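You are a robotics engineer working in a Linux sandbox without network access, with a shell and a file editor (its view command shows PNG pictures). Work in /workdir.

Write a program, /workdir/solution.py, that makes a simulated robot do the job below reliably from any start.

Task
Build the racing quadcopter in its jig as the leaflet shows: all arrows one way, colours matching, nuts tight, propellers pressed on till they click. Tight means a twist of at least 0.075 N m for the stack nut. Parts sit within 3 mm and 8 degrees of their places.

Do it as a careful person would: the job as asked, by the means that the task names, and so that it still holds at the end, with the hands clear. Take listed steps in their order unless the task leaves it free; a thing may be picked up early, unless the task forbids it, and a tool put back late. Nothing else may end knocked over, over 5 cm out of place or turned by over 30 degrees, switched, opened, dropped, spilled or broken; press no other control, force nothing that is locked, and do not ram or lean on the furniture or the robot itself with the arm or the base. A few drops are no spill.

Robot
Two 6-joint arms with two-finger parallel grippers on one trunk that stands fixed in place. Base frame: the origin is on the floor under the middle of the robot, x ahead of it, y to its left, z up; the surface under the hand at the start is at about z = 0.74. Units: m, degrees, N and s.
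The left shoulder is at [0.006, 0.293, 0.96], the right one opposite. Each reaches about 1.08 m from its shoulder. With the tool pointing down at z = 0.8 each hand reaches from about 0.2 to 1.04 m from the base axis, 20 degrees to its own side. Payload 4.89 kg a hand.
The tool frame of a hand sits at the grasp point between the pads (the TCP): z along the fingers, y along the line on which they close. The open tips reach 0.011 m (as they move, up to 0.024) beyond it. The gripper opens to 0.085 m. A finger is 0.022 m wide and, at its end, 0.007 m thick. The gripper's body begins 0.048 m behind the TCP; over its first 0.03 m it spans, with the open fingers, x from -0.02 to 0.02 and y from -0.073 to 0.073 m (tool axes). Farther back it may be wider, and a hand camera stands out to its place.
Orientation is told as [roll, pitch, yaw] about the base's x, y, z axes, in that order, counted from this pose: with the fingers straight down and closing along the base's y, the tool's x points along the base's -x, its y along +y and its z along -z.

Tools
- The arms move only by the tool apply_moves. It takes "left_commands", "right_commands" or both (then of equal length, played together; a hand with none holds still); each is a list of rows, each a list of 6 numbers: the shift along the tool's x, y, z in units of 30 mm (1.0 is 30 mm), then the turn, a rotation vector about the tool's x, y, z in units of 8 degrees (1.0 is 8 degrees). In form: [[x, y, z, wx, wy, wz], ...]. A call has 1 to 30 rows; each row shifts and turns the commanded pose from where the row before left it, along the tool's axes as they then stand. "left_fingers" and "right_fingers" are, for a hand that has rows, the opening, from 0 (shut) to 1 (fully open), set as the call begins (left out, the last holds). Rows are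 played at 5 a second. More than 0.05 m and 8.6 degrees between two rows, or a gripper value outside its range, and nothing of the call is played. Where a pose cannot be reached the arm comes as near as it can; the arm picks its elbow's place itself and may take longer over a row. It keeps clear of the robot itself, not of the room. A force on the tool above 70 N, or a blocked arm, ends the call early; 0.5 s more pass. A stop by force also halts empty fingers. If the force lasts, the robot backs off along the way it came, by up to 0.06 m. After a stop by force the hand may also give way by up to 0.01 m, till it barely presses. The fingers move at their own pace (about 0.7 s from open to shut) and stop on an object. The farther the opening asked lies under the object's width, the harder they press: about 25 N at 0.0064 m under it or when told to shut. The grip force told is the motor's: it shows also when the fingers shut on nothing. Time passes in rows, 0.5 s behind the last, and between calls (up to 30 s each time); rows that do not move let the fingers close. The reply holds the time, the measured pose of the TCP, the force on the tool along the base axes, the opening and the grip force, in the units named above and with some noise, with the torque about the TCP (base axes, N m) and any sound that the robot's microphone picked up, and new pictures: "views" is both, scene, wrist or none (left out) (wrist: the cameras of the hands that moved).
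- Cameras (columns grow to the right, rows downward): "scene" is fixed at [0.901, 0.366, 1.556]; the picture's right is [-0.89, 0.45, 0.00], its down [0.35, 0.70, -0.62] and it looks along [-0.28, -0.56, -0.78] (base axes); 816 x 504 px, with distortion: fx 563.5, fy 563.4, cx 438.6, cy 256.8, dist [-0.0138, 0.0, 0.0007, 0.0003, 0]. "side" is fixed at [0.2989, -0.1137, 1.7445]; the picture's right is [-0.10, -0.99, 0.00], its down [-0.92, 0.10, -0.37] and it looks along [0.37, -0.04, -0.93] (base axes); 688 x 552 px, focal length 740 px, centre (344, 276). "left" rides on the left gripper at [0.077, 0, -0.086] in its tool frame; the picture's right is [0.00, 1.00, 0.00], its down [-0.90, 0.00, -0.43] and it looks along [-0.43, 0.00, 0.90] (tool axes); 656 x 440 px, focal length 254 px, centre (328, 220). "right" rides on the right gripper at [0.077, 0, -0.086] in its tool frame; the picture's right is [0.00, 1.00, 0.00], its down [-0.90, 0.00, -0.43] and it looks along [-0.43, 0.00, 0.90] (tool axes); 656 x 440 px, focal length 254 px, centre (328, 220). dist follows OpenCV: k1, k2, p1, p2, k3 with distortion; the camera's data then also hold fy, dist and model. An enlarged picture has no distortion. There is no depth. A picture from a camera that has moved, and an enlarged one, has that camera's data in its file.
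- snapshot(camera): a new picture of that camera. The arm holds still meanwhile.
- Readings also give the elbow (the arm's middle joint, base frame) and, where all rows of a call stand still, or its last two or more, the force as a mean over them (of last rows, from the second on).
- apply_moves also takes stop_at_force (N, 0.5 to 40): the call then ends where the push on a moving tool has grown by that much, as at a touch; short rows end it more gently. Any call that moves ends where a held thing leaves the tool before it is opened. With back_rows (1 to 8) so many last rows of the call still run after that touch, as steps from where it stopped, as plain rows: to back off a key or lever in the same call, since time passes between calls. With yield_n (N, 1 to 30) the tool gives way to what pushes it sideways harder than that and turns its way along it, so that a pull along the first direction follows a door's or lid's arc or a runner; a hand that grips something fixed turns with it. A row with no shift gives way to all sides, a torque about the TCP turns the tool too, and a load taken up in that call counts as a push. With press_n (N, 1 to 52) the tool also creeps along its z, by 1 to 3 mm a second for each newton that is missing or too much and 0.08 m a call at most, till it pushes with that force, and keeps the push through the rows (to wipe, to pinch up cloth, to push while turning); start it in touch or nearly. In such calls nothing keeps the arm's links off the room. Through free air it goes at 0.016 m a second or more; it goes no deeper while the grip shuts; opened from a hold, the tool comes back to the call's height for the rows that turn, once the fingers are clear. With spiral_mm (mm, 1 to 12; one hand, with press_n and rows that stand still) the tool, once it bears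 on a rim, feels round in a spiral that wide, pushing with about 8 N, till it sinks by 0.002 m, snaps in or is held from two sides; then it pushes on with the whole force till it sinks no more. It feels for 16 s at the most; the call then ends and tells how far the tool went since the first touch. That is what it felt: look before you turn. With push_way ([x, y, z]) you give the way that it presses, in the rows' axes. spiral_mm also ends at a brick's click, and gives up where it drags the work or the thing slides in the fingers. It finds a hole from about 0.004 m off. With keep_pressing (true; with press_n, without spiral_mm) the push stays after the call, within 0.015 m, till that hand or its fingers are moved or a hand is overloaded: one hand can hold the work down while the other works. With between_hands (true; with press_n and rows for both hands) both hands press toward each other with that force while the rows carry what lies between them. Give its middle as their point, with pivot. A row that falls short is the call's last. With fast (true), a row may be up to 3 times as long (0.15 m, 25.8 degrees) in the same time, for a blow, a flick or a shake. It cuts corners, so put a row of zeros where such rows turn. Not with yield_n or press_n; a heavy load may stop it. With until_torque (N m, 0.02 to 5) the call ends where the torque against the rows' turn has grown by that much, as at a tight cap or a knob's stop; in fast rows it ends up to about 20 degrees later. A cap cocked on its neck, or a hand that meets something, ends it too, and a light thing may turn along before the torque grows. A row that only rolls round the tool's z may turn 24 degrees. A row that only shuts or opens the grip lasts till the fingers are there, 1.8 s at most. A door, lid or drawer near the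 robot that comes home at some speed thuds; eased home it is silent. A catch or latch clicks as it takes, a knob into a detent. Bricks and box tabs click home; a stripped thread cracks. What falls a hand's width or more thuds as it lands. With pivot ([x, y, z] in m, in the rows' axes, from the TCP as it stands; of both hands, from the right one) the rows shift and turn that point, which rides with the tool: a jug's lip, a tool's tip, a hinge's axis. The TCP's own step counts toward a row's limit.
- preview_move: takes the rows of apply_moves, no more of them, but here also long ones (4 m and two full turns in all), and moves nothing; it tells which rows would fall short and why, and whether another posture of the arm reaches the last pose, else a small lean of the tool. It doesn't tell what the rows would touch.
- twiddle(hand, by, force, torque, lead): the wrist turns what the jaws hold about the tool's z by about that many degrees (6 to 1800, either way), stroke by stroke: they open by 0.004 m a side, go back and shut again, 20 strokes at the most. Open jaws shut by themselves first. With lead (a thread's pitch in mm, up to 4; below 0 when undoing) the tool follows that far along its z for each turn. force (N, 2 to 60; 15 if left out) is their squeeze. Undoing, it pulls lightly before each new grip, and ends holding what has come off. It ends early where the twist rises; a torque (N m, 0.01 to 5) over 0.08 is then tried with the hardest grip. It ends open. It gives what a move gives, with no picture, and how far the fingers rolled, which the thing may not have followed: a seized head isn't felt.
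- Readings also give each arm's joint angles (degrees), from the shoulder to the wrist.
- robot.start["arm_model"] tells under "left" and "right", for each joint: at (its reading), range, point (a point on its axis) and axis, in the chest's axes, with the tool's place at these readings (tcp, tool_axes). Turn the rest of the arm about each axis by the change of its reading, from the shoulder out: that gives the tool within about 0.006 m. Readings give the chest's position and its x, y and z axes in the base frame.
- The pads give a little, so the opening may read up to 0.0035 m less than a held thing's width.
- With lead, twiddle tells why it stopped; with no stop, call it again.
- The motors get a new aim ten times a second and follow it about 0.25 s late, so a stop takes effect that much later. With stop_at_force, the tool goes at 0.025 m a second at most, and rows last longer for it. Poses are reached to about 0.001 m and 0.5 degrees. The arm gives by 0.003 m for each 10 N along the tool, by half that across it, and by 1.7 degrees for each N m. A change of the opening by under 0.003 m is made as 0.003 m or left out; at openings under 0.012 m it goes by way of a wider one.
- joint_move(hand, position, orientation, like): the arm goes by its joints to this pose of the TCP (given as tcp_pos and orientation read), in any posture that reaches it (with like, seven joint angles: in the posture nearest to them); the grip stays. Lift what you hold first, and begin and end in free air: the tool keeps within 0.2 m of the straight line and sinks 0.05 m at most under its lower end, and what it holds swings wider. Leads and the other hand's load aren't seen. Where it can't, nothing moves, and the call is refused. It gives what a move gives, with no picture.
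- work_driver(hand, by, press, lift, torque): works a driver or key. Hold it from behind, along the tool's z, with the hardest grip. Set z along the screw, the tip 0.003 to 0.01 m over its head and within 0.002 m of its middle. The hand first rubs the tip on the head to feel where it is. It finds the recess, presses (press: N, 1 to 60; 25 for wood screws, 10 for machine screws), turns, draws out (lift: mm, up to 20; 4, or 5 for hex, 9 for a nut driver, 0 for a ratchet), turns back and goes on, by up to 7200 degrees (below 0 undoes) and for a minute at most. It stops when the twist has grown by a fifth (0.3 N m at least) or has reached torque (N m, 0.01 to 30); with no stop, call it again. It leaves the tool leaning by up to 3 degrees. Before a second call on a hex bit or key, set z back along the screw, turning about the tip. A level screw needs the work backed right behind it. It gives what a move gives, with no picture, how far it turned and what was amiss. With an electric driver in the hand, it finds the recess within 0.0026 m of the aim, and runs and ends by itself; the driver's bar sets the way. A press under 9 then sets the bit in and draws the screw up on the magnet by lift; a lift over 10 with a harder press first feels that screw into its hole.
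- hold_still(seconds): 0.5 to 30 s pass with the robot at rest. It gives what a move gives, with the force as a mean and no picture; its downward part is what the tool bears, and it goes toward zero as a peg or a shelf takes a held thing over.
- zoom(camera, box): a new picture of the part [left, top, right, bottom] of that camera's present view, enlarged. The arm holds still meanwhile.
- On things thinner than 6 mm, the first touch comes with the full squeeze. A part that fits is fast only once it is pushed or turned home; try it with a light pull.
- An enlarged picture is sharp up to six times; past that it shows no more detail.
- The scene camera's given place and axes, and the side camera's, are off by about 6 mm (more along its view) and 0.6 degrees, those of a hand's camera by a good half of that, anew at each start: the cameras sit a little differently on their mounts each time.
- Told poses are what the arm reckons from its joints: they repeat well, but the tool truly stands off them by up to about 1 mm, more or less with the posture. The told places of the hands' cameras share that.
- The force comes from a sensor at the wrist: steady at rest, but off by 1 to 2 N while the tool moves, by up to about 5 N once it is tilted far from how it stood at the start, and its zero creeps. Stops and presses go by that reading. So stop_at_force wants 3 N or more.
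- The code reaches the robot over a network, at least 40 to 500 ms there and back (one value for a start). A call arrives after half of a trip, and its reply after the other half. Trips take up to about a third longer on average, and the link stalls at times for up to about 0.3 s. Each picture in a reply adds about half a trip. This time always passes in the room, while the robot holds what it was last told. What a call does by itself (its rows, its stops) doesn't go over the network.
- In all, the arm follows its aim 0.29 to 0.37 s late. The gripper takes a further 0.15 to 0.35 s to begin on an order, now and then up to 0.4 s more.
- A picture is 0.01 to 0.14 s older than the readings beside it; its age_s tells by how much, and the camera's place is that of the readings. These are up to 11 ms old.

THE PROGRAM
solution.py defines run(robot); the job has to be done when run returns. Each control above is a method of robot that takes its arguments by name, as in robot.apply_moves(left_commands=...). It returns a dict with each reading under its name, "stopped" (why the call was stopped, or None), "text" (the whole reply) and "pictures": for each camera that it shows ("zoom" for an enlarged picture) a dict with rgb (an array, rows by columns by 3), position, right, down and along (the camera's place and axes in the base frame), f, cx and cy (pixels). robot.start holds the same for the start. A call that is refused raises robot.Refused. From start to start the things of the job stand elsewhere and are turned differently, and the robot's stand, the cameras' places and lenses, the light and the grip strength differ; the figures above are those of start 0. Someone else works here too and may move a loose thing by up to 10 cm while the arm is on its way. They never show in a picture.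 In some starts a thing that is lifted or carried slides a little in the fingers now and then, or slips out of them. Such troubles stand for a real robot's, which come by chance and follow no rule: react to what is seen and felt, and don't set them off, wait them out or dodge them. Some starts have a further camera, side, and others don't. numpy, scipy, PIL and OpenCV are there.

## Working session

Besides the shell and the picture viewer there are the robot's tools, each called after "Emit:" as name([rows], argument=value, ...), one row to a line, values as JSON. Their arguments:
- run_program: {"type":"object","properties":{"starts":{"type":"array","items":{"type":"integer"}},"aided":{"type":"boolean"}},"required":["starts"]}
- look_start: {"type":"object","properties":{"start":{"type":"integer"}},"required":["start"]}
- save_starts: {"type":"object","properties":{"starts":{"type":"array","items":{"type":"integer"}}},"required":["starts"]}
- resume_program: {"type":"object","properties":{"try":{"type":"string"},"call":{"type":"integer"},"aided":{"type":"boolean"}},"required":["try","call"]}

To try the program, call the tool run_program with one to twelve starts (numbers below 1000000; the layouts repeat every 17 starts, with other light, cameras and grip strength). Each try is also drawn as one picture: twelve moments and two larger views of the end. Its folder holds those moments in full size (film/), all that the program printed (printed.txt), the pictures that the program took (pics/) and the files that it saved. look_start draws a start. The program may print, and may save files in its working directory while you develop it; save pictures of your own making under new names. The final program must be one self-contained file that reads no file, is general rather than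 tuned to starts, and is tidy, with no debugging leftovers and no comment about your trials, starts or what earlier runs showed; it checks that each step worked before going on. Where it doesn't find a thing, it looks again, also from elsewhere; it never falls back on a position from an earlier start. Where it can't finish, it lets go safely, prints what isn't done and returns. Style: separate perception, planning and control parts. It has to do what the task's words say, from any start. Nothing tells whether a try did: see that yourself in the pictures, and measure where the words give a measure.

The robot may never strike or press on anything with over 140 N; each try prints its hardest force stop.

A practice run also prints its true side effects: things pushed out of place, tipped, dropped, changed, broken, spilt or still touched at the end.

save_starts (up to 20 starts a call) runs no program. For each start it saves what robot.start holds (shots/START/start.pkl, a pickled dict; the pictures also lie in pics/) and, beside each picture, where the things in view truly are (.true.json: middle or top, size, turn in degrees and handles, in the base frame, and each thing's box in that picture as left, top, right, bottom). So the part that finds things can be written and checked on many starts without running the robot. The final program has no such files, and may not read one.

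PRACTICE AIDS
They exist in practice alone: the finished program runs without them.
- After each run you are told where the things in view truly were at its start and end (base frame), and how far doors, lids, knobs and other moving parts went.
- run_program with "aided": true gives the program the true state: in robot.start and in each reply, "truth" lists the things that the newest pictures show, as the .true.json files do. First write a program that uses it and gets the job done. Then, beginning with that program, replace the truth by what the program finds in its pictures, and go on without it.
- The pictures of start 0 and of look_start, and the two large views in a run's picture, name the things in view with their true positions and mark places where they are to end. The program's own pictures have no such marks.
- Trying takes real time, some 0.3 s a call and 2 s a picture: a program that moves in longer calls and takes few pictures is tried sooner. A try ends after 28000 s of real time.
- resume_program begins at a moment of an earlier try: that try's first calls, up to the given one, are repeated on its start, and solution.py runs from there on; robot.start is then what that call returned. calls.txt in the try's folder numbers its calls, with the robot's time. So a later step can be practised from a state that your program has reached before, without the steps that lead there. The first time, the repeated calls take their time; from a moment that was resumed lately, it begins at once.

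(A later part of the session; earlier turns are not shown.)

```bash
cd /workdir; cat src/80_build.py
```

```text
# ======================================================================================
# Control: taking the parts and fitting them
# ======================================================================================

SURE_SHARE = 0.7            # of an outline that has to meet edges for a part to count as seen
NUT_TORQUE, NUT_PITCH, NUT_TRAVEL = 0.1, 0.8, 4.9
PRESS_FORCE = 26.0
STAND_OFF = 50.0            # from where a board in the fingers does not hide the screws
TURNS_IN_HAND = [pose(yaw=swing) @ leaning(pivot) for swing in (0, -4, 4, -8, 8, -12, 12)
                 for pivot in (0, -6, 6, -12, 12) if abs(swing) + abs(pivot) <= 14]


class Builder:
    """Fills the seats one after the other."""

    def __init__(self, link):
        self.link = link
        self.scout = Scout(link)
        self.rescuer = Rescuer(self.scout)
        self.room, self.hand = self.scout.room, self.scout.right
        self.seats = leaflet_seats()
        self.fitted, self.model = [], []

    def build(self):
        self.scout.begin([seat.kind for seat in self.seats])
        self.model = finished_model(self.seats, self.scout.jig)
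        self.rescuer.remember()
        self.clear_way()
        for seat in self.seats:
            if seat.kind in PROPELLER.values() and self.fitted[-1].kind is NUT:
                self.square_up()
            thing = self.fill(seat)
            thing.frame, thing.fixed = levelled(thing.frame, self.place(seat)[2, 3]), True
            self.room.things.append(thing)
            self.fitted.append(thing)
            self.rescuer.remember()

    def withdraw(self):
        """Puts down whatever a hand still holds, and takes both hands clear."""
        for hand in (self.hand, self.scout.left):
            with contextlib.suppress(Trouble, Slip):
                if hand.load:
                    self.rescuer.put_back(hand)
            with contextlib.suppress(Trouble, Slip):
                if hand.load:
                    hand.ease_to(raised(hand.aim, self.room.table - hand.aim[2, 3]), 4.0)
                    self.let_go(hand, hand.load.thing)
                self.scout.park(hand)

    def carrier(self, seat):
        return self.scout.jig if seat.carrier is None else self.fitted[seat.carrier]

    def place(self, seat):
        return self.carrier(seat).frame @ seat.frame

    def fill(self, seat):
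        """Fits a part to the seat, and returns it.

        A part that was felt to get tight or heard to click is never taken off again."""
        is_fastened = seat.kind is NUT or seat.kind in PROPELLER.values()
        for _ in range(14):
            slipped = False
            try:
                turn = self.fetch(seat)
                if turn is None:
                    continue
                thing = self.hand.load.thing
                if self.put_on(seat, turn) and (self.sits(thing, seat) or is_fastened):
                    return thing
                if self.hand.load:
                    self.rescuer.put_back(self.hand)
            except Slip as slip:
                thing, slipped = slip.args[0], True
                note("SLIP", thing.kind.name, thing.frame)
            may_sit = thing.kind is seat.kind and not is_fastened
            thing = self.rescuer.recover(thing.kind, thing.middle, not slipped,
                                         [self.place(seat)] if may_sit else [])
            if thing:
                return thing
        raise Trouble(f"a {seat.kind.name} could not be fitted")

    def candidates(self, kind):
        """The loose parts of a kind, the nearest first; doubtful ones only for want of others."""
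        if not self.room.loose(kind):
            self.room.update(self.scout.survey(70.0))
        if not self.room.loose(kind):
            self.rescuer.recover(kind, self.scout.jig.middle)
        things = self.room.loose(kind)
        least = min(SURE_MERIT, things[0].merit)
        return sorted((thing for thing in things if thing.merit >= least),
                      key=lambda thing: apart(thing.frame, self.scout.jig.frame))

    def fetch(self, seat):
        """Takes a part for the seat, and tells the turn at which to put it on.

        Tells None where it first had to look again or to move a part within reach."""
        things, place = self.candidates(seat.kind), self.place(seat)
        for thing in things:
            grasp = plan_fitting(self.room, self.hand.arm, thing, thing.frame, place)
            if grasp:
                taken = self.take(self.scout.use(self.hand), thing, grasp.frame)
                return grasp.turn if taken else None
        if not any(self.shift(thing, self.room, place) for thing in things):
            self.room.things.remove(things[0])
            thing = self.rescuer.find(seat.kind, things[0].middle, carefully=True)
            carefully = self.rescuer.stand_up(thing, [])
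            self.rescuer.recover(seat.kind, thing.middle, carefully)
        return None

    def shift(self, thing, later, place):
        """Moves a part to where it can be taken in the later room. Tells whether it found a way."""
        hands = {hand.arm: hand for hand in (self.hand, self.scout.left)}
        grasps = any_grasps(self.room, list(hands), thing)
        plan = plan_shift(later, self.hand.arm, thing, grasps, place)
        if plan:
            hand = self.scout.use(hands[plan.arm])
            note("SHIFT", thing.kind.name, f"{hand.side} {f6(thing.frame)} {f6(plan.frame)} {f6(plan.spot)}")
            if self.take(hand, thing, plan.frame):
                self.put_down(hand, plan.spot)
        return plan is not None

    def clear_way(self):
        """Moves those parts away from the jig that the parts before them would shut in."""
        for thing in [thing for thing in self.room.things if not thing.fixed]:
            last = max(index for index, seat in enumerate(self.seats) if seat.kind is thing.kind)
            later = self.room.together_with(self.model[:last])
            if apart(thing.frame, self.scout.jig.frame) < 220.0 and thing in self.room.things \
                    and thing.merit > SURE_MERIT and not any_grasps(later, [self.hand.arm], thing):
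                try:
                    self.shift(thing, later, self.model[last].frame)
                except Slip:
                    self.rescuer.recover(thing.kind, thing.middle)

    def find_again(self, thing):
        """Deals with a loose part that was not as it had been seen."""
        needed = sum(seat.kind is thing.kind for seat in self.seats[len(self.fitted):])
        if thing.merit < SURE_MERIT or len(self.room.loose(thing.kind)) > needed:
            self.room.dismiss(thing)
        else:
            self.room.things.remove(thing)
            self.room.map_strange(self.scout.look_around(thing.middle))
            self.rescuer.recover(thing.kind, thing.middle, carefully=True)

    def confirm(self, hand, thing):
        """Measures a loose part from close by. Tells whether it stands as it was taken to."""
        kind = thing.kind
        view = hand.look(thing.extent(12.0))
        spread = [5, 5, 0.05, 0, 0, 5 if kind.symmetry else 0]
        fit = refine([view], kind.outline, thing.frame, spread, (7.0, 5.0, 3.0, *FINE_REACHES),
                     about=pose(kind.grip.x))
        note("CONFIRM", kind.name, inverse(thing.frame) @ fit.frame, fit)
        if fit.share < SURE_SHARE or not (kind is SLEEVE or is_upright(view, kind, fit.frame)):
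            return False
        thing.frame, thing.merit = fit.frame, 1.0
        thing.tint = (thing.tint + paint_of(view, kind, fit.frame)) / 2
        for twins in (MOTOR_ARM.values(), PROPELLER.values()):
            if kind in twins:
                thing.kind = min(twins, key=lambda twin: paint_error(thing.tint, twin.colour))
        return True

    def take(self, hand, thing, grasp):
        """Closes the fingers on a loose part. Tells whether they hold it."""
        kind, grip = thing.kind, thing.kind.grip
        hand.travel(raised(thing.frame @ grasp, 55.0), grip.width + GRASP_GAP)
        if self.confirm(hand, thing):
            if thing.kind is not kind:
                return False
            goal = thing.frame @ grasp
            over_it = 22.0 if kind is BOTTOM_PLATE else kind.core.top + 4.0
            hand.move(raised(goal, over_it), stride=20.0)
            hand.ease_to(goal, 5.0)
            if hand.pose[2, 3] < goal[2, 3] + 2.0:
                hand.set_fingers(0.0)
                if -4.5 < hand.width - grip.width < 2.0:
                    self.room.things.remove(thing)
                    held = inverse(hand.pose) @ thing.frame
                    centring = pose(y=-apply(held, [grip.x, 0.0, 0.0])[1])
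                    hand.load = Load(thing, centring @ held, grip.width)
                    self.measure_grasp(hand)
                    ways = exits(self.room, thing)
                    way_out = plan_exit(self.room, hand.arm, hand.aim, grip.width, ways) or []
                    hand.move(*way_out, stride=4.0, stop_at_force=8.0)
                    return True
                hand.set_fingers(grip.width + GRASP_GAP)
            hand.move(raised(hand.aim, 55.0))
        self.find_again(thing)
        return False

    def measure_grasp(self, hand):
        """Measures where the fingers have pushed a part that still stands on the table."""
        thing, frame, _ = hand.load
        kind, view = thing.kind, hand.look(thing.extent(5.0))
        spread = [1.5, 1.5, 0.05, 0, 0, 2 if kind.symmetry else 0]
        fit = refine([view], kind.outline, view.hand @ frame, spread, FINE_REACHES,
                     about=pose(kind.grip.x))
        note("GRASP", kind.name, inverse(view.hand @ frame) @ fit.frame, fit)
        if fit.share > 0.5:
            hand.load = hand.load._replace(frame=inverse(view.hand) @ fit.frame)

    def measure_load(self, view):
        """Measures how the part has slid in the fingers. Tells whether it is fit to be put on."""
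        hand, (thing, frame, _) = self.hand, self.hand.load
        kind = thing.kind
        pads = inverse(frame) @ pose(z=5.0 - tip_depth(kind.grip.width))

        def fitted(slide, spread):
            start = view.hand @ frame @ pads @ slide @ inverse(pads)
            return refine([view], kind.outline, start, spread, (5, 3, *FINE_REACHES), about=pads)

        fit = fitted(pose(), [0.3, 0.3, 4, 1, 2, 1] if kind.symmetry else [0.3, 0.3, 4, 0, 0, 0])
        if fit.share < 0.8:
            spread = [2, 0.5, 3, 2, 4, 3] if kind.symmetry else [1.5, 0.3, 3, 0, 0, 0]
            other = best_of(fitted(pose(z=-drop) @ turn, spread) for drop in (0.0, 6.0)
                            for turn in (TURNS_IN_HAND if kind.symmetry else [pose()]))
            fit = other if other.share > fit.share + 0.08 else fit
        note("HELD", kind.name, inverse(view.hand @ frame) @ fit.frame, fit)
        if fit.share > 0.6:
            hand.load = hand.load._replace(frame=inverse(view.hand) @ fit.frame)
        return fit.share > 0.6 and tilt_of(hand.load.frame) < DROOP

    def measure_carrier(self, view, seat):
        """Measures the thing that carries the seat. Tells whether it is where it belongs."""
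        carrier, (thing, frame, _) = self.carrier(seat), self.hand.load
        blinds = self.room.blinds(carrier) + blinds_of(thing.kind, view.hand @ frame)
        swings = (0.0, -2.0, 2.0) if seat.carrier else (0.0,)
        starts = [carrier.frame @ pose(*offset) @ pose(20.0, yaw=swing) @ pose(-20.0)
                  for offset in 3.0 * spiral(24) for swing in swings]
        spread = [1, 1, 0.3 if seat.carrier else 0.8, 0, 0, 0.7]
        fit = best_of(refine([view], carrier.kind.outline, start, spread, FINE_REACHES, blinds,
                             pose(*seat.frame[:3, 3])) for start in starts)
        note("TARGET", carrier.kind.name, inverse(carrier.frame @ seat.frame) @ fit.frame @ seat.frame, fit)
        if fit.share > 0.5:
            carrier.frame = levelled(fit.frame, carrier.frame[2, 3])
        return fit.share > 0.5

    def let_go(self, hand, thing):
        """Opens the fingers and lifts them off the part."""
        if hand.load:
            thing.frame, hand.load = hand.pose @ hand.load.frame, None
        hand.set_fingers(max(hand.width, thing.kind.grip.width + RELEASE_GAP))
        hand.move(raised(hand.aim, 55.0), stride=15.0)

    def put_down(self, hand, spot):
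        thing, goal = hand.load.thing, spot @ inverse(hand.load.frame)
        hand.travel(raised(goal, 16.0))
        hand.ease_to(raised(goal, -3.0), 4.0)
        self.let_go(hand, thing)
        thing.frame = levelled(thing.frame, self.room.table)
        self.room.things.append(thing)

    def load_extent(self):
        return extent_of(self.hand.load.thing.kind, self.hand.pose @ self.hand.load.frame, 2.0)

    def surroundings(self, seat):
        """Points that a picture should take in for the seat's carrier to be measured."""
        if seat.carrier == 0:
            screw_ends = [(x, y, z) for x, y in SCREWS for z in (35.0, 56.0)]
            return apply(self.carrier(seat).frame, screw_ends)
        if seat.carrier is None:
            return apply(self.place(seat), [(60.0 * a, 35.0 * b, 0.0) for a, b in CORNERS])
        return apply(self.place(seat), [(20.0 * a, 20.0 * b, 0.0) for a, b in CORNERS])

    def put_on(self, seat, turn):
        """Brings the held part onto its seat, makes it fast and lets go. Tells whether it did."""
        hand, kind, thing = self.hand, seat.kind, self.hand.load.thing
        hover = seat.entry + max(14.0, 0.22 * kind.reach)
        hole = SCREW_HOLE if kind in MOTOR_ARM.values() else np.zeros(3)

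        def goal(height=0.0):
            return self.place(seat) @ pose(z=height, yaw=turn) @ inverse(hand.load.frame)

        for attempt in range(4):
            lookout = goal(hover) @ pose(STAND_OFF if kind in BOARDS else 0.0)
            if attempt:
                hand.move(raised(hand.aim, lookout[2, 3] - hand.aim[2, 3]), stride=8.0)
            hand.travel(lookout)
            view = hand.look(np.concatenate([self.load_extent(), self.surroundings(seat)]))
            if not self.measure_load(view) or not self.measure_carrier(view, seat):
                return False
            if kind in BOARDS:
                hand.move(goal(hover))
            hand.settle(goal(seat.entry + 3.0), apply(hand.load.frame, hole))
            if kind in MOTOR_ARM.values() and not self.threads(goal(seat.entry - 6.0)):
                continue
            hand.ease_to(goal(-3.0), 4.0 if kind is NUT else 8.0)
            note("DEPTH", kind.name, inverse(goal()) @ hand.pose)
            allowed = (NUT_TRAVEL + 1.0 if kind is NUT else 2.5) + 0.25 * attempt
            if hand.pose[2, 3] - goal()[2, 3] < allowed:
                fast = self.fasten(seat)
                self.let_go(hand, thing)
                return fast
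        return False

    def threads(self, goal):
        """Lowers a motor arm just past a screw's end. Tells whether the screw is in its hole.

        If it is not, the arm tips up in the fingers too lightly for that to be felt."""
        hand, load = self.hand, self.hand.load
        hand.ease_to(goal, 8.0)
        self.measure_load(hand.look(self.load_extent()))
        rise = (apply(hand.load.frame, SCREW_HOLE) - apply(load.frame, SCREW_HOLE))[2]
        note("THREAD", load.thing.kind.name, f"{rise:.1f}")
        if rise < 3.0:
            hand.load = load
        return rise < 3.0

    def fasten(self, seat):
        if seat.kind is NUT:
            return self.tighten(self.place(seat))
        return seat.kind not in PROPELLER.values() or self.press_home(seat)

    def tighten(self, place):
        """Screws the nut in the hand down. Tells whether it ran down its thread and got tight."""
        hand = self.hand
        hand.load.thing.frame, hand.load = place, None
        for count in range(6):
            reply = self.link.call("twiddle", hand=hand.side, by=720, force=15, torque=NUT_TORQUE,
                                   lead=NUT_PITCH)
            hand.aim = hand.pose
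            if "torque" in (reply["stopped"] or ""):
                return count > 0 and hand.width > NUT.grip.width
            hand.move(pose(*place[:2, 3], hand.aim[2, 3], yaw_of(hand.aim)))
        return False

    def square_up(self):
        """Pinches the top plate square, as turning the nuts drags the stack round in the jig."""
        hand, grip = self.scout.use(self.hand), TOP_PLATE.grip
        plate = next(thing for thing in self.model if thing.kind is TOP_PLATE)
        goals = [raised(plate.frame, 5.0) @ grasp_frame(grip, turn) for turn in grip.turns]
        goal = min(goals, key=lambda frame: abs(hand.arm.roll(frame)))
        if spacing(self.room, hand.arm, goal, grip.width + GRASP_GAP):
            hand.travel(raised(goal, 40.0), grip.width + GRASP_GAP)
            hand.settle(raised(goal, 12.0), np.zeros(3))
            if not hand.ease_to(goal, 5.0):
                hand.set_fingers(0.0)
            note("SQUARE", "", inverse(goal) @ hand.pose)
            self.let_go(hand, plate)
            self.rescuer.remember()

    def press_home(self, seat):
        """Presses the propeller on, at need again with shut fingers. Tells whether it clicked."""
        hand, thing = self.hand, self.hand.load.thing
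        thing.frame, hand.load = hand.pose @ hand.load.frame, None
        if hand.press(PRESS_FORCE):
            self.straighten(seat)
            return True
        self.let_go(hand, thing)
        top = apply(thing.frame, [0.0, 0.0, thing.kind.core.top + tip_depth(0.0)])
        touch = pose(*top, yaw_of(hand.aim))
        hand.move(raised(touch, 8.0), opening=0.0, stride=8.0)
        hand.ease_to(raised(touch, -4.0), 4.0)
        clicked = hand.press(PRESS_FORCE + 6.0)
        hand.move(raised(hand.aim, 10.0))
        return clicked

    def straighten(self, seat):
        """Swings a motor arm, by its propeller, back to the middle of its play on the screws."""
        hand, arm, place, before = self.hand, self.carrier(seat), self.place(seat), self.hand.pose
        aside = (inverse(place) @ self.model[len(self.fitted)].frame)[0, 3]
        hand.ease_to(pose(*aside * place[:2, 0]) @ hand.aim, 7.0)
        note("STRAIGHT", arm.kind.name, f"{aside:.1f} {(hand.pose - before)[:2, 3] @ place[:2, 0]:.1f}")
        arm.frame = pose(*(hand.pose - before)[:2, 3]) @ arm.frame

    def sits(self, thing, seat):
        """Measures a part that was just let go. Tells whether the picture shows it on its seat."""
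        kind, place = seat.kind, self.place(seat)
        view = self.hand.look(np.vstack([extent_of(kind, place, 6.0), self.surroundings(seat)]))
        nearby = [pose(yaw=turn) for turn in range(-90, 90, 5)] if kind in PROPELLER.values() \
            else [pose(*offset) for offset in 3.5 * spiral(12)]
        spread = [1, 1, 2, 1, 1, 1.5] if kind.symmetry else [1, 1, 0.5, 0, 0, 0]
        fit = best_of(refine([view], kind.outline, start, spread, (3.0, *FINE_REACHES),
                             self.room.blinds(), pose(kind.grip.x))
                      for start in (levelled(thing.frame, place[2, 3]), *place @ nearby))
        note("SEAT", kind.name, inverse(place) @ fit.frame, fit)
        if fit.share > 0.5:
            thing.frame = fit.frame
        return fit.share > 0.5 and lies_at(thing, place)


def run(robot):
    builder = Builder(Link(robot))
    try:
        builder.build()
    except Exception as trouble:        # whatever went wrong, the hands still have to let go
        left = ", ".join(seat.kind.name for seat in builder.seats[len(builder.fitted):])
        print(f"Stopped by {trouble!r}. Not fitted: {left or 'nothing'}.")
        note("ERROR", __import__("traceback").format_exc())
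    builder.withdraw()
```

```bash
cd /workdir; cat src/55_plan_stray.py src/75_rescue.py
```

```text
# ======================================================================================
# Planning: taking up a stray part, one that lies anyhow, and standing it on the table
# ======================================================================================

STEEPEST_PINCH = 62.0
SETTING_LEANS = np.array([leaning(lean) for lean in range(-76, 77, 4)])
SETTING_ROLLS = (0, 30, -30, 155, -155, 70, -70, 110, -110)
# How far the finger tips pass the middle of a hold, and the pads stand aside; and how poor each is.
PINCH_DEPTHS = ((8.0, 0.0), (5.0, 0.15), (3.0, 0.45), (1.0, 1.3))
PINCH_ASIDES = ((0.0, 0.0), (4.5, 0.2), (-4.5, 0.2), (7.5, 0.5), (-7.5, 0.5))
PINCH_CANTS = (0, 12, -12, 24, -24)     # of the pads against a small part, which they then square
LEVEL_WAYS = [size * pose(yaw=turn)[:3, 0] for turn in range(0, 360, 15) for size in (12, 24, 38)]
# The spots of the shut finger tips that may rest on a stray, each with the hand's lean.
DRAG_RESTS = [(x, y, lean) for x, lean in ((0, 0), (7, 0), (-7, 0), (11, 20), (-11, -20))
              for y in (0.0, 3.5, -3.5)]

# The hand's pose, the stray's pose in the shut hand's axes, the width between the pads, how wide
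# they open before, and the hand's poses on its way out.
Pinch = namedtuple("Pinch", "hand held width opening way_out")


def slant(frames):
    """How far a part in these poses is from standing upright."""
    return np.degrees(np.arccos(np.clip(frames[..., 2, 2], -1, 1)))


def lowest(points):
    """How low points in a hand's axes come, for each of the hand's leans."""
    return (SETTING_LEANS[:, 2, :3] @ points.T).min(1)


def pinch_options(thing):
    """The pinches of a stray that come from above, the best first. Each is how poor it is, its
    width, the hand's pose in the stray's axes, and that pose once the pads have squared it."""
    options = []
    for hold, lean in itertools.product(thing.kind.holds, range(-180, 180, 10)):
        turned = hold.frame @ leaning(lean)
        cants = [(hold.frame @ nudge([0, 0, 0, cant, 0, 0]) @ leaning(lean), abs(cant) / 12.0)
                 for cant in (PINCH_CANTS if hold.width < 20.0 else [0])]
        cants = [(frame, poor + (tilt_of(thing.frame @ frame) / 50.0) ** 2) for frame, poor in cants
                 if tilt_of(thing.frame @ frame) < STEEPEST_PINCH]
        if not cants:
            continue
        hand_low = lowest(hand_skin(round(hold.width))) - 1.5
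        part_low = lowest(apply(inverse(turned), thing.kind.surface.points[:500]))
        left, roll = slant(SETTING_LEANS @ inverse(turned)), abs((thing.frame @ turned)[2, 1])
        off_middle = 0.02 * np.hypot(*(hold.frame[:2, 3] - [thing.kind.grip.x, 0.0]))
        for (beyond, shallow), (aside, askew) in itertools.product(PINCH_DEPTHS, PINCH_ASIDES):
            offset = pose(aside, 0.0, tip_depth(hold.width) - beyond)
            hand_clear = SETTING_LEANS[:, 2, :3] @ offset[:3, 3] + hand_low > part_low
            if hand_clear.any():
                cost = max(left[hand_clear].min() - 8.0, 0.0) / 14.0 + roll + off_middle
                options += [(cost + shallow + askew + poor, hold.width, frame @ offset,
                             turned @ offset) for frame, poor in cants]
    return sorted(options, key=lambda option: option[0])


def drawn_back(hand, distance):
    """A hand's pose drawn back along its pads, as steeply upward as that can be."""
    return hand @ pose(*distance * unit(hand[2, :3] * [1.0, 0.0, 1.0]))


def is_among(hand, others):
    return any(np.abs(step_of(inverse(other) @ hand)).max() < 12.0 for other in others)


def exits(room, thing):
    """The ways to bring a part out from under what overhangs it, the best first.

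    Each is a row of shifts, a little up and then level; an empty one if it lies in the open."""
    points = apply(thing.frame, thing.kind.surface.points[:600])
    if room.overhang(points) < -1.0:
        return [[]]
    least, options = min(room.clearance(points).min(), 0.0) - 1.0, []
    for way, rise in itertools.product([np.zeros(3), *LEVEL_WAYS], (3.0, 10.0, 20.0)):
        up, left = np.array([0.0, 0.0, rise]), room.overhang(points + way + [0.0, 0.0, rise - 3.0])
        shifts = [*np.linspace(up / 3, up, 3), *np.linspace(up + way / 6, up + way, 6)]
        if left < 1.2 and all(room.clearance(points + shift).min() > least for shift in shifts):
            options.append((10.0 * max(left, -3.0) + np.linalg.norm(way) + rise, shifts))
    return [shifts for _, shifts in sorted(options, key=lambda option: option[0])[:20]]


def plan_exit(room, arm, hand, width, ways):
    """The hand's poses along the first of a part's exits that has room for the hand, or None."""
    rows = ([pose(*shift) @ hand for shift in shifts] for shifts in ways)
    return next((row for row in rows if all(spacing(room, arm, at, width) for at in row)), None)


def plan_pinch(room, arm, thing, spurned):
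    """The best way to take a stray, or None. It keeps away from the spurned poses of the hand."""
    def passes_part(frames, opening):
        points = hand_skin(round(opening))
        return all(thing.kind.shape(apply(frame, points)).min() > 0.8 for frame in frames)

    best, least, ways_out = None, np.inf, exits(room, thing)
    for cost, width, frame, squared in pinch_options(thing) if ways_out else ():
        if cost > least:
            break
        hand = thing.frame @ frame
        if apply(hand, hand_skin(round(width)))[:, 2].min() < room.table + 0.8 \
                or not spacing(room, arm, hand, width + 6.0) or is_among(hand, spurned) \
                or not passes_part([squared], width + 4.0):
            continue
        way_in = [drawn_back(hand, distance) for distance in (0.0, 12.0, 28.0)]
        for gap, narrow in ((16.0, 0.0), (10.0, 0.3), (6.0, 0.9)):
            opening = width + gap
            if cost + narrow < least and passes_part(inverse(thing.frame) @ way_in, opening):
                rooms = [spacing(room, arm, frame, opening) for frame in way_in]
                total = cost + narrow + math.log(6.0 / rooms[0]) if all(rooms) else np.inf
                way_out = plan_exit(room, arm, hand, width, ways_out) if total < least else None
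                if way_out is not None:
                    best, least = Pinch(hand, inverse(squared), width, opening, way_out), total
    return best


def plan_setting(room, arm, thing, pinch):
    """The hand's pose in which a pinched stray meets the free table, as upright as can be."""
    points = apply(pinch.held, thing.kind.surface.points)
    middle = (points.min(0) + points.max(0)) / 2
    lifts, left = -lowest(points), slant(SETTING_LEANS @ pinch.held)
    possible = np.flatnonzero(lifts + lowest(hand_skin(round(pinch.width))) > 1.0)
    size = np.linalg.norm(points - middle, axis=1).max()
    for clearing in (size + 45.0, size + 20.0, size, 0.6 * size):
        places = (place for place in open_places(room, arm, thing.middle)
                  if room.headroom(clearing * spiral(150) + [*place, room.table], 9.0) > -0.5)
        places = list(itertools.islice(places, 0, 100, 10))
        for index in possible[np.argsort(left[possible])]:
            turned = pose(*-apply(SETTING_LEANS[index], middle)[:2]) @ SETTING_LEANS[index]
            for (x, y), roll in itertools.product(places, SETTING_ROLLS):
                yaw = arm.heading(pose(x, y)) + roll
                hand = pose(x, y, room.table + lifts[index], yaw) @ turned
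                if spacing(room, arm, hand, pinch.opening) >= 4.0 \
                        and room.headroom(apply(hand, points), 9.0) > -0.5:
                    return hand
    return None


def drag_ways(room, points):
    """The level shifts that nothing bars to a stray's points, the one to the most room first."""
    def cramp(way):
        free = room.clearance(points + way + [0.0, 0.0, 12.0]).clip(max=14.0).mean()
        return 0.3 * max(room.overhang(points + way), 0.0) - free

    least = min(room.clearance(points).min(), 0.0) - 1.0
    return sorted((way for way in LEVEL_WAYS
                   if all(room.clearance(points + share * way).min() > least
                          for share in np.linspace(0.1, 1.0, 7))), key=cramp)


def plan_drag(room, arm, thing, spurned):
    """Where shut fingers can rest on a stray, and the shift that drags it out; or None."""
    points = apply(thing.frame, thing.kind.surface.points)
    tops = points[np.argsort(0.3 * np.hypot(*(points - thing.middle)[:, :2].T) - points[:, 2])]
    heading = arm.heading(thing.frame)
    hands = [pose(*top, heading + roll) @ leaning(lean) @ pose(-x, -y, tip_depth(0.0))
             for top in tops[[0, 8, 20, 45, 90]] for x, y, lean in DRAG_RESTS
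             for roll in range(-150, 151, 15)]
    hands = [hand for hand in hands if not is_among(hand, spurned)
             and spacing(room, arm, raised(hand, -1.5), 0.0)
             and thing.kind.shape(apply(inverse(thing.frame) @ hand, hand_skin(0))).min() > -1.0]
    for way in drag_ways(room, points[:500])[:24]:
        for least in (2.5, 1.2):
            for hand in hands:
                if all(spacing(room, arm, pose(*share * way) @ raised(hand, -1.5), 0.0) >= least
                       for share in np.linspace(0.0, 1.0, 6)):
                    return hand, way
    return None
# ======================================================================================
# Control: bringing a stray part back onto the table, the right way up
# ======================================================================================

JIG_WATCH = 150.0
DRAG_FORCE = 4.0


class Rescuer:
    """Finds a part that has fallen, takes it up as it lies and stands it on the table."""

    def __init__(self, scout):
        self.scout, self.room = scout, scout.room
        self.earlier = None

    def remember(self):
        """Takes the pictures of the jig against which a fallen part will show."""
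        self.earlier = self.scout.watch(self.scout.jig.middle, JIG_WATCH)

    def seek_on_jig(self, kind, seats):
        middle = self.scout.jig.middle
        views = self.scout.watch(middle, JIG_WATCH)
        found = (locate(self.room, kind, views, self.earlier, middle, JIG_WATCH + 20.0, seats, vote)
                 for vote in DARK_VOTES)
        return next(filter(None, found), None)

    def seek_at(self, kind, point):
        half = min(kind.reach + 60.0, JIG_WATCH)
        return locate(self.room, kind, self.scout.watch(point, half), None, point, half)

    def sightings(self, kind, near, carefully, seats):
        """Looks for a stray ever farther from where it was last. One that was let go carefully,
        and not over the jig, is first looked for right there."""
        from_jig = np.hypot(*(near - self.scout.jig.middle)[:2])
        if carefully and from_jig > JIG_WATCH:
            yield self.seek_at(kind, near)
        if from_jig < 350.0:
            yield self.seek_on_jig(kind, seats)
        tried = []
        for shift, count in ((None, 3), (0.0, 8), (70.0, 8)):
            views = self.scout.look_around(near) if shift is None else self.scout.survey(shift)
            self.room.map_strange(views)
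            note("ODD", kind.name, np.round(self.room.odd_places(near)).tolist())
            for place in self.room.odd_places(near)[:count]:
                if sum(np.hypot(*(place - other)) < 30.0 for other in tried) < 2:
                    tried.append(place)
                    yield self.seek_at(kind, place)
            if shift is not None:
                yield self.seek_on_jig(kind, seats)

    def find(self, kind, near, carefully, seats=()):
        thing = next(filter(None, self.sightings(kind, near, carefully, seats)), None)
        if thing is None:
            raise Trouble(f"a {kind.name} was not found")
        self.room.explain(thing)
        return thing

    def recover(self, kind, near, carefully=False, seats=()):
        """Makes a stray a loose part again. If it lies on one of the seats, returns it instead."""
        spurned = []
        for _ in range(10):
            thing = self.find(kind, near, carefully, seats)
            if any(lies_at(thing, seat) for seat in seats):
                return thing
            if lies_at(thing, levelled(thing.frame, min(self.room.table, thing.frame[2, 3]))):
                self.room.things.append(Thing(kind, levelled(thing.frame, self.room.table)))
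                return None
            carefully = self.stand_up(thing, spurned)
            near = thing.middle
        raise Trouble(f"a fallen {kind.name} could not be stood up")

    def stand_up(self, thing, spurned):
        """Tries to move a stray to a free spot, as upright as can be, or at least into the open.

        Tells False if it slipped."""
        rooms, hands = (self.room, self.room.without_loose()), (self.scout.right, self.scout.left)
        for room, hand in itertools.product(rooms, hands):
            pinch = plan_pinch(room, hand.arm, thing, spurned)
            setting = plan_setting(self.room, hand.arm, thing, pinch) if pinch else None
            if setting is not None:
                note("RESCUE", thing.kind.name, f"{hand.side} {f6(pinch.hand)} {f6(setting)} {slant(setting @ pinch.held):.0f} cant {tilt_of(inverse(thing.frame) @ pinch.hand @ pinch.held):.0f} out {len(pinch.way_out)}")
                try:
                    if self.take_up(self.scout.use(hand), thing, pinch):
                        self.set_down(hand, setting, pinch.opening)
                    else:
                        spurned.append(pinch.hand)
                except Slip:
                    return False
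                return True
        for room, hand in itertools.product(rooms, hands):
            plan = plan_drag(room, hand.arm, thing, spurned)
            if plan:
                note("DRAG", thing.kind.name, f"{hand.side} {f6(plan[0])} {plan[1].round().tolist()}")
                self.drag(self.scout.use(hand), *plan)
                spurned.append(plan[0])
                return True
        raise Trouble(f"no way was found to take up a fallen {thing.kind.name}")

    def drag(self, hand, start, way):
        """Rests the shut fingers on a stray and draws it along."""
        hand.travel(raised(start, 25.0), 0.0)
        hand.settle(raised(start, 8.0), [0.0, 0.0, -tip_depth(0.0)])
        hand.ease_to(raised(start, -2.0), 3.0)
        low = raised(hand.aim, -ARM_GIVE * DRAG_FORCE)
        hand.move(low, pose(*way) @ low, stride=3.0, stop_at_force=3.0 * DRAG_FORCE)
        hand.move(raised(hand.aim, 6.0), raised(hand.aim, 60.0), stride=12.0)

    def take_up(self, hand, thing, pinch):
        """Closes the fingers on a stray and lifts it a little. Tells whether they hold it."""
        goal = pinch.hand
        top = apply(thing.frame, thing.kind.surface.points)[:, 2].max()
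        rise = max(top + 6.0 - apply(goal, hand_skin(round(pinch.opening)))[:, 2].min(), 12.0)
        above = drawn_back(goal, rise / math.hypot(goal[2, 0], goal[2, 2]))
        hand.travel(raised(above, 30.0), pinch.opening)
        hand.move(above, stride=15.0)
        hand.ease_to(goal, 4.0)
        if np.abs(step_of(inverse(goal) @ hand.pose)).max() < 3.0:
            hand.set_fingers(0.0)
            if -4.5 < hand.width - pinch.width < 3.5:
                hand.load = Load(thing, inverse(hand.pose) @ goal @ pinch.held, pinch.width)
                clear = raised([goal, *pinch.way_out][-1], 16.0)
                if not hand.move(*pinch.way_out, clear, stride=4.0, stop_at_force=8.0):
                    return True
                hand.load = None
                hand.ease_to(raised(hand.aim, goal[2, 3] - hand.aim[2, 3]), 8.0)
                above = hand.aim @ inverse(goal) @ above
            hand.set_fingers(pinch.opening)
        hand.move(above, raised(above, 30.0), stride=15.0)
        return False

    def set_down(self, hand, setting, opening):
        thing = hand.load.thing
        hand.travel(raised(setting, 12.0 + 0.25 * thing.kind.reach))
        hand.ease_to(raised(setting, -6.0), 4.0)
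        thing.frame, hand.load = hand.pose @ hand.load.frame, None
        hand.set_fingers(opening)
        hand.move(hand.aim @ pose(z=45.0), stride=15.0)
        hand.move(raised(hand.aim, 60.0))

    def put_back(self, hand):
        """Puts the part in the hand down on a free spot."""
        thing, frame, width = hand.load
        hand.move(raised(hand.aim, 40.0), stride=10.0)
        thing.frame = hand.pose @ frame
        pinch = Pinch(hand.pose, frame, width, width + GRASP_GAP, [])
        setting = plan_setting(self.room, hand.arm, thing, pinch)
        if setting is None:
            raise Trouble(f"no free spot was found for a {thing.kind.name}")
        self.set_down(hand, setting, pinch.opening)
```

```bash
cd /workdir; cat src/60_hand.py src/70_scout.py
```

```text
# ======================================================================================
# Control: moving a hand and taking its pictures
# ======================================================================================

class Trouble(Exception):
    """The job cannot go on."""


class Slip(Exception):
    """A part has left the fingers."""


DROOP = 7.0         # how far a part is allowed to turn between the pads on its way
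ARM_GIVE = 0.3      # along the fingers, for each newton
STILL = np.zeros(6)

# A part in the fingers, its pose in the hand's axes, and its width between the pads.
Load = namedtuple("Load", "thing frame width")


class Link:
    """The robot and its latest readings."""

    def __init__(self, robot):
        self.robot = robot
        self.readings = dict(robot.start)

    def call(self, name, **arguments):
        try:
            reply = getattr(self.robot, name)(**arguments)
        except self.robot.Refused as refusal:
            raise Trouble(f"{name} was refused: {refusal}") from refusal
        self.readings.update(reply)
        return reply


class Hand:
    """One hand. Its pose has z up along the fingers and its camera on the side of -x."""

    def __init__(self, link, side, room):
        self.link, self.side, self.room = link, side, room
        self.arm = Arm(link.readings["arm_model"][side], link.readings["chest position"])
        self.aim = self.pose
        self.load = None
        self.correction = np.eye(4)
        self.table_tint = None

    def reading(self, name):
        return self.link.readings[f"{self.side}_{name}"]

    @property
    def pose(self):
        result = pose(*(1000.0 * np.asarray(self.reading("tcp_pos"))))
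        result[:3, :3] = Rotation.from_euler("xyz", self.reading("orientation"), True).as_matrix()
        return result

    @property
    def width(self):
        return 1000.0 * self.reading("grip_width")

    def play(self, steps, opening=None, **options):
        """Plays steps, given in the hand's axes, as one call."""
        options[f"{self.side}_commands"] = [(step * ROW_UNITS).tolist() for step in steps]
        if opening is not None:
            options[f"{self.side}_fingers"] = float(np.clip(opening / FULL_OPENING, 0.0, 1.0))
        reply = self.link.call("apply_moves", **options)
        for step in steps:
            self.aim = self.aim @ nudge(step)
        error = step_of(inverse(self.aim) @ self.pose)
        astray = reply["stopped"] or np.abs(error).max() > 1.5
        self.aim = self.aim @ nudge(error if astray else error / 2)
        self.check_load(reply)
        return reply

    def check_load(self, reply):
        if self.load and (self.width < 0.5 * self.load.width
                          or "left the tool" in (reply["stopped"] or "")):
            thing, frame, width = self.load
            thing.frame, self.load = self.pose @ frame, None
            self.set_fingers(width + RELEASE_GAP)
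            self.move(raised(self.aim, 60.0))
            raise Slip(thing)

    def move(self, *goals, opening=None, stride=40.0, **options):
        """Goes through the goals in straight lines. Returns why it was stopped, or None."""
        steps, last = [], self.aim
        for goal in goals:
            for point in self.arm.path(last, goal, stride):
                steps.append(step_of(inverse(last) @ point))
                last = point
        for first in range(0, len(steps), MOST_ROWS):
            reply = self.play(steps[first:first + MOST_ROWS], opening, **options)
            opening = None
            if reply["stopped"]:
                return reply["stopped"]
        return None

    def travel(self, goal, opening=None):
        """Rises, crosses over whatever is in the way, and sinks to the goal."""
        points = hand_skin(round(max(self.width, opening or 0.0)))
        if self.load:
            held = self.load.thing.kind.surface.points[:700]
            points = np.concatenate([points, *(apply(leaning(angle) @ self.load.frame, held)
                                               for angle in (-DROOP, DROOP))])
        way = route(self.room, self.arm, self.aim, goal, points)
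        if way[0][2, 3] > self.aim[2, 3] + 3.0:
            self.move(way[0], stride=20.0)
        stopped = self.move(*way[1:], opening=opening)
        if not stopped and way[-1][2, 3] > goal[2, 3] + 0.5:
            stopped = self.move(goal, stride=20.0)
        if stopped:
            raise Trouble(f"the {self.side} arm was stopped on its way: {stopped}")

    def settle(self, goal, point):
        """Comes down to the goal until a point, in the hand's axes, is right over its place."""
        for attempt in range(4):
            self.move(*([raised(goal, 4.0)] if attempt else []), goal, stride=10.0)
            if np.hypot(*(apply(self.pose, point) - apply(goal, point))[:2]) < 0.45:
                return

    def ease_to(self, goal, force):
        """Goes slowly to the goal unless that much force stops it. Tells whether it was stopped."""
        return bool(self.move(goal, stride=4.0, stop_at_force=force))

    def press(self, force):
        """Pushes down with that force and eases off again. Tells whether something clicked."""
        reply = self.play([STILL] * 8, press_n=force)
        for _ in range(4):
            push = self.reading("contact_force")[2]
            if push > 2.0:
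                self.play([step_of(pose(z=ARM_GIVE * push)), STILL, STILL, STILL])
        self.aim = self.pose
        return "snap" in reply["text"]

    def set_fingers(self, opening):
        self.play([STILL] * 4, opening)

    def look(self, points=None):
        """A picture, enlarged as far as still shows all the points."""
        width, height = PICTURE_SIZE
        box = [0.0, 0.0, float(width), float(height)]
        if points is not None:
            seen = apply(inverse(self.pose @ CAMERA @ self.correction), points)
            pixels = FOCAL_LENGTH * seen[:, :2] / np.maximum(seen[:, 2:], 10.0) + PICTURE_SIZE / 2
            low, high = np.clip([pixels.min(0), pixels.max(0)], 0, PICTURE_SIZE)
            half = PICTURE_SIZE / 2 * np.clip(((high - low) / PICTURE_SIZE).max(), 1 / 6, 1)
            middle = np.clip((low + high) / 2, half, PICTURE_SIZE - half)
            box = [float(edge) for edge in (*(middle - half), *(middle + half))]
        if box[2] - box[0] > 0.95 * width:
            picture = self.link.call("snapshot", camera=self.side)["pictures"][self.side]
        else:
            picture = self.link.call("zoom", camera=self.side, box=box)["pictures"]["zoom"]
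        return View(picture, self.pose[:3, 3], self.correction, self.width, self.table_tint)
# ======================================================================================
# Control: getting to know the table
# ======================================================================================

NOMINAL_TABLE = 740.0
TILE_ROWS, TILE_COLUMNS = (400.0, 600.0, 800.0, 1000.0), (-620.0, -300.0, 20.0, 320.0)
TILE_HALF, TILE_HEIGHT = (145.0, 215.0), 420.0
WATCH_OFFSETS = ((50.0, 160.0, 280.0), (-170.0, 0.0, 280.0), (50.0, -160.0, 280.0))


class Scout:
    """Looks over the table with both hands, one at a time, and keeps the room up to date."""

    def __init__(self, link):
        self.room = Room(NOMINAL_TABLE)
        self.right, self.left = (Hand(link, side, self.room) for side in ("right", "left"))
        self.jig = None

    def rest_pose(self, hand):
        return pose(400.0, hand.arm.base[1], self.room.table + 360.0)

    def park(self, hand):
        if np.linalg.norm(hand.aim[:3, 3] - self.rest_pose(hand)[:3, 3]) > 10.0:
            hand.travel(self.rest_pose(hand), FULL_OPENING)

    def use(self, hand):
        """Makes room for a hand by parking the other."""
        self.park(self.left if hand is self.right else self.right)
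        return hand

    def begin(self, kinds):
        for hand in (self.left, self.right):
            hand.move(raised(hand.aim, max(0.0, self.rest_pose(hand)[2, 3] - hand.aim[2, 3])))
        wide = self.map_relief(self.use(self.right), 560.0, -330.0)
        self.find_jig()
        self.feel_height()
        self.calibrate_camera(self.right, wide)
        views = self.tile_views(self.right, 0.0)
        self.calibrate_camera(self.left, self.map_relief(self.use(self.left), 620.0, 200.0))
        self.take_stock(views + self.tile_views(self.left, 0.0), kinds)

    def take_stock(self, views, kinds):
        """Finds the parts that are needed. Whatever else lies on the table is clutter."""
        room = self.room
        room.update(views)
        if any(sum(thing.merit > SURE_MERIT for thing in room.loose(kind)) < kinds.count(kind)
               for kind in kinds):
            room.update(views + self.survey(70.0))
        for kind in PARTS:
            note("STOCK", kind.name, [round(thing.merit, 2) for thing in room.loose(kind)])
            for thing in room.loose(kind)[kinds.count(kind):]:
                if thing.merit < SURE_MERIT:
                    room.dismiss(thing)
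        room.mark_clutter()

    def map_relief(self, hand, x, y):
        """Looks for tall things and walls round a point. Returns the wide pictures that it took."""
        table = self.room.table
        frame = eye_pose((x, y, table + 450.0), (x + 340.0, y, table + 120.0), 0.0)
        views = []
        for aside in (-20.0, 20.0):
            hand.move(frame @ pose(y=aside), opening=FULL_OPENING)
            views.append(hand.look())
        hand.move(eye_pose((x, y, table + TILE_HEIGHT), (x, y, table), 0.0))
        views.append(hand.look())
        hand.table_tint = commonest_tint([hand.look(self.tile(x, y, 250.0, 300.0))])
        for view in views:
            view.table_tint = hand.table_tint
        self.room.set_relief(hand.side, views)
        return views

    def tile(self, x, y, half_x, half_y):
        return [(x + i * half_x, y + j * half_y, self.room.table) for i, j in CORNERS]

    def look_down(self, hand, x, y, half, height):
        hand.travel(viewpoint(self.room, hand.arm, (x, y, self.room.table), (0.0, 0.0, height)),
                    FULL_OPENING)
        return hand.look(self.tile(x, y, *half))

    def find_jig(self):
        """Looks over the table for the jig, first where the right hand works best."""
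        places = itertools.product((650.0, 500.0, 800.0), (-200.0, -400.0, 0.0, -600.0, 200.0))
        for x, y in places:
            view = self.look_down(self.right, x, y, (220.0, 300.0), 450.0)
            found = search(view, [JIG], self.room.table)
            self.jig = max(found, key=lambda thing: thing.merit, default=None)
            if self.jig and self.jig.merit > 0.7:
                self.jig.fixed = True
                self.room.things.append(self.jig)
                return
        raise Trouble("the jig was not found")

    def feel_height(self):
        """Touches the jig's bed, which tells how high the table stands in the arm's reckoning."""
        hand, reach = self.right, JIG_BED + tip_depth(0.0)
        touch = pose(*self.jig.frame[:3, 3]) @ pose(z=reach)
        hand.travel(raised(touch, 25.0), 0.0)
        if not hand.ease_to(raised(touch, -20.0), 4.0):
            raise Trouble("the jig's bed was not felt")
        self.room.table = hand.pose[2, 3] - reach
        self.jig.frame = levelled(self.jig.frame, self.room.table)

    def calibrate_camera(self, hand, wide):
        """Finds where the hand's camera truly sits, and maps its wide pictures anew with that."""
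        middle, heading = raised(self.jig.frame, 15.0)[:3, 3], hand.arm.heading(self.jig.frame)
        views = []
        for yaw, lean in ((-140, 0), (-70, -20), (0, 15), (70, -20), (140, 0)):
            frames = (pose(*middle, heading) @ leaning(-back) @ pose(yaw=yaw)
                      @ leaning(share * lean) @ pose(17.0, 0.0, height)
                      for back in (0, 12, 24, 36) for height in (155, 200) for share in (1.0, 0.4))
            frame = next((frame for frame in frames if is_open(self.room, hand.arm, frame)), None)
            if frame is not None:
                hand.travel(frame, FULL_OPENING)
                views.append(hand.look(self.jig.extent()))
        if hand is self.right:
            views += self.watch(middle, JIG.reach)
        correction, jig_frame, share = calibrate(views, self.jig.frame)
        note("CALIB", hand.side, f"{len(views)} {share:.2f} {np.round(step_of(correction), 2).tolist()} {f6(jig_frame)}")
        if len(views) < 3 or share < 0.7:
            raise Trouble(f"the {hand.side} camera could not be calibrated on the jig")
        hand.correction = correction
        for view in wide:
            view.frame = view.hand @ CAMERA @ correction
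        self.room.set_relief(hand.side, wide)
        note("WALLS", hand.side, sorted({(round(math.degrees(math.atan2(a[1], a[0]))), round(o)) for a, o in self.room.walls}))
        if hand is self.right:
            self.jig.frame = jig_frame

    def tile_views(self, hand, shift):
        """Pictures of that half of the table which is on the hand's side."""
        views = []
        for index, y in enumerate(TILE_COLUMNS[:2] if hand is self.right else TILE_COLUMNS[2:]):
            for x in TILE_ROWS[::-1] if index else TILE_ROWS:
                middle = np.array([[x - shift, y - 1.5 * shift]])
                if self.room.wall_gap(middle) > -60.0:
                    views.append(self.look_down(hand, *middle[0], TILE_HALF, TILE_HEIGHT))
        return views

    def survey(self, shift):
        """Pictures of the whole table, with the tiles shifted that far."""
        return [view for hand in (self.left, self.right)
                for view in self.tile_views(self.use(hand), shift)]

    def watch(self, point, half):
        """Three pictures, from three sides, of what lies within half of a point on the table."""
        hand, views = self.use(self.right), []
        middle = np.array([point[0], point[1], self.room.table + 20.0])
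        for offset in WATCH_OFFSETS:
            hand.travel(viewpoint(self.room, hand.arm, middle, offset), FULL_OPENING)
            views.append(hand.look(middle + [(half * a, half * b, 0.0) for a, b in CORNERS]))
        return views

    def look_around(self, point):
        """Pictures of what lies within two hands' breadth or so of a point."""
        hand = self.use(self.right)
        return [self.look_down(hand, point[0] + ahead, point[1], TILE_HALF, 360.0)
                for ahead in (-70.0, 70.0)]
```

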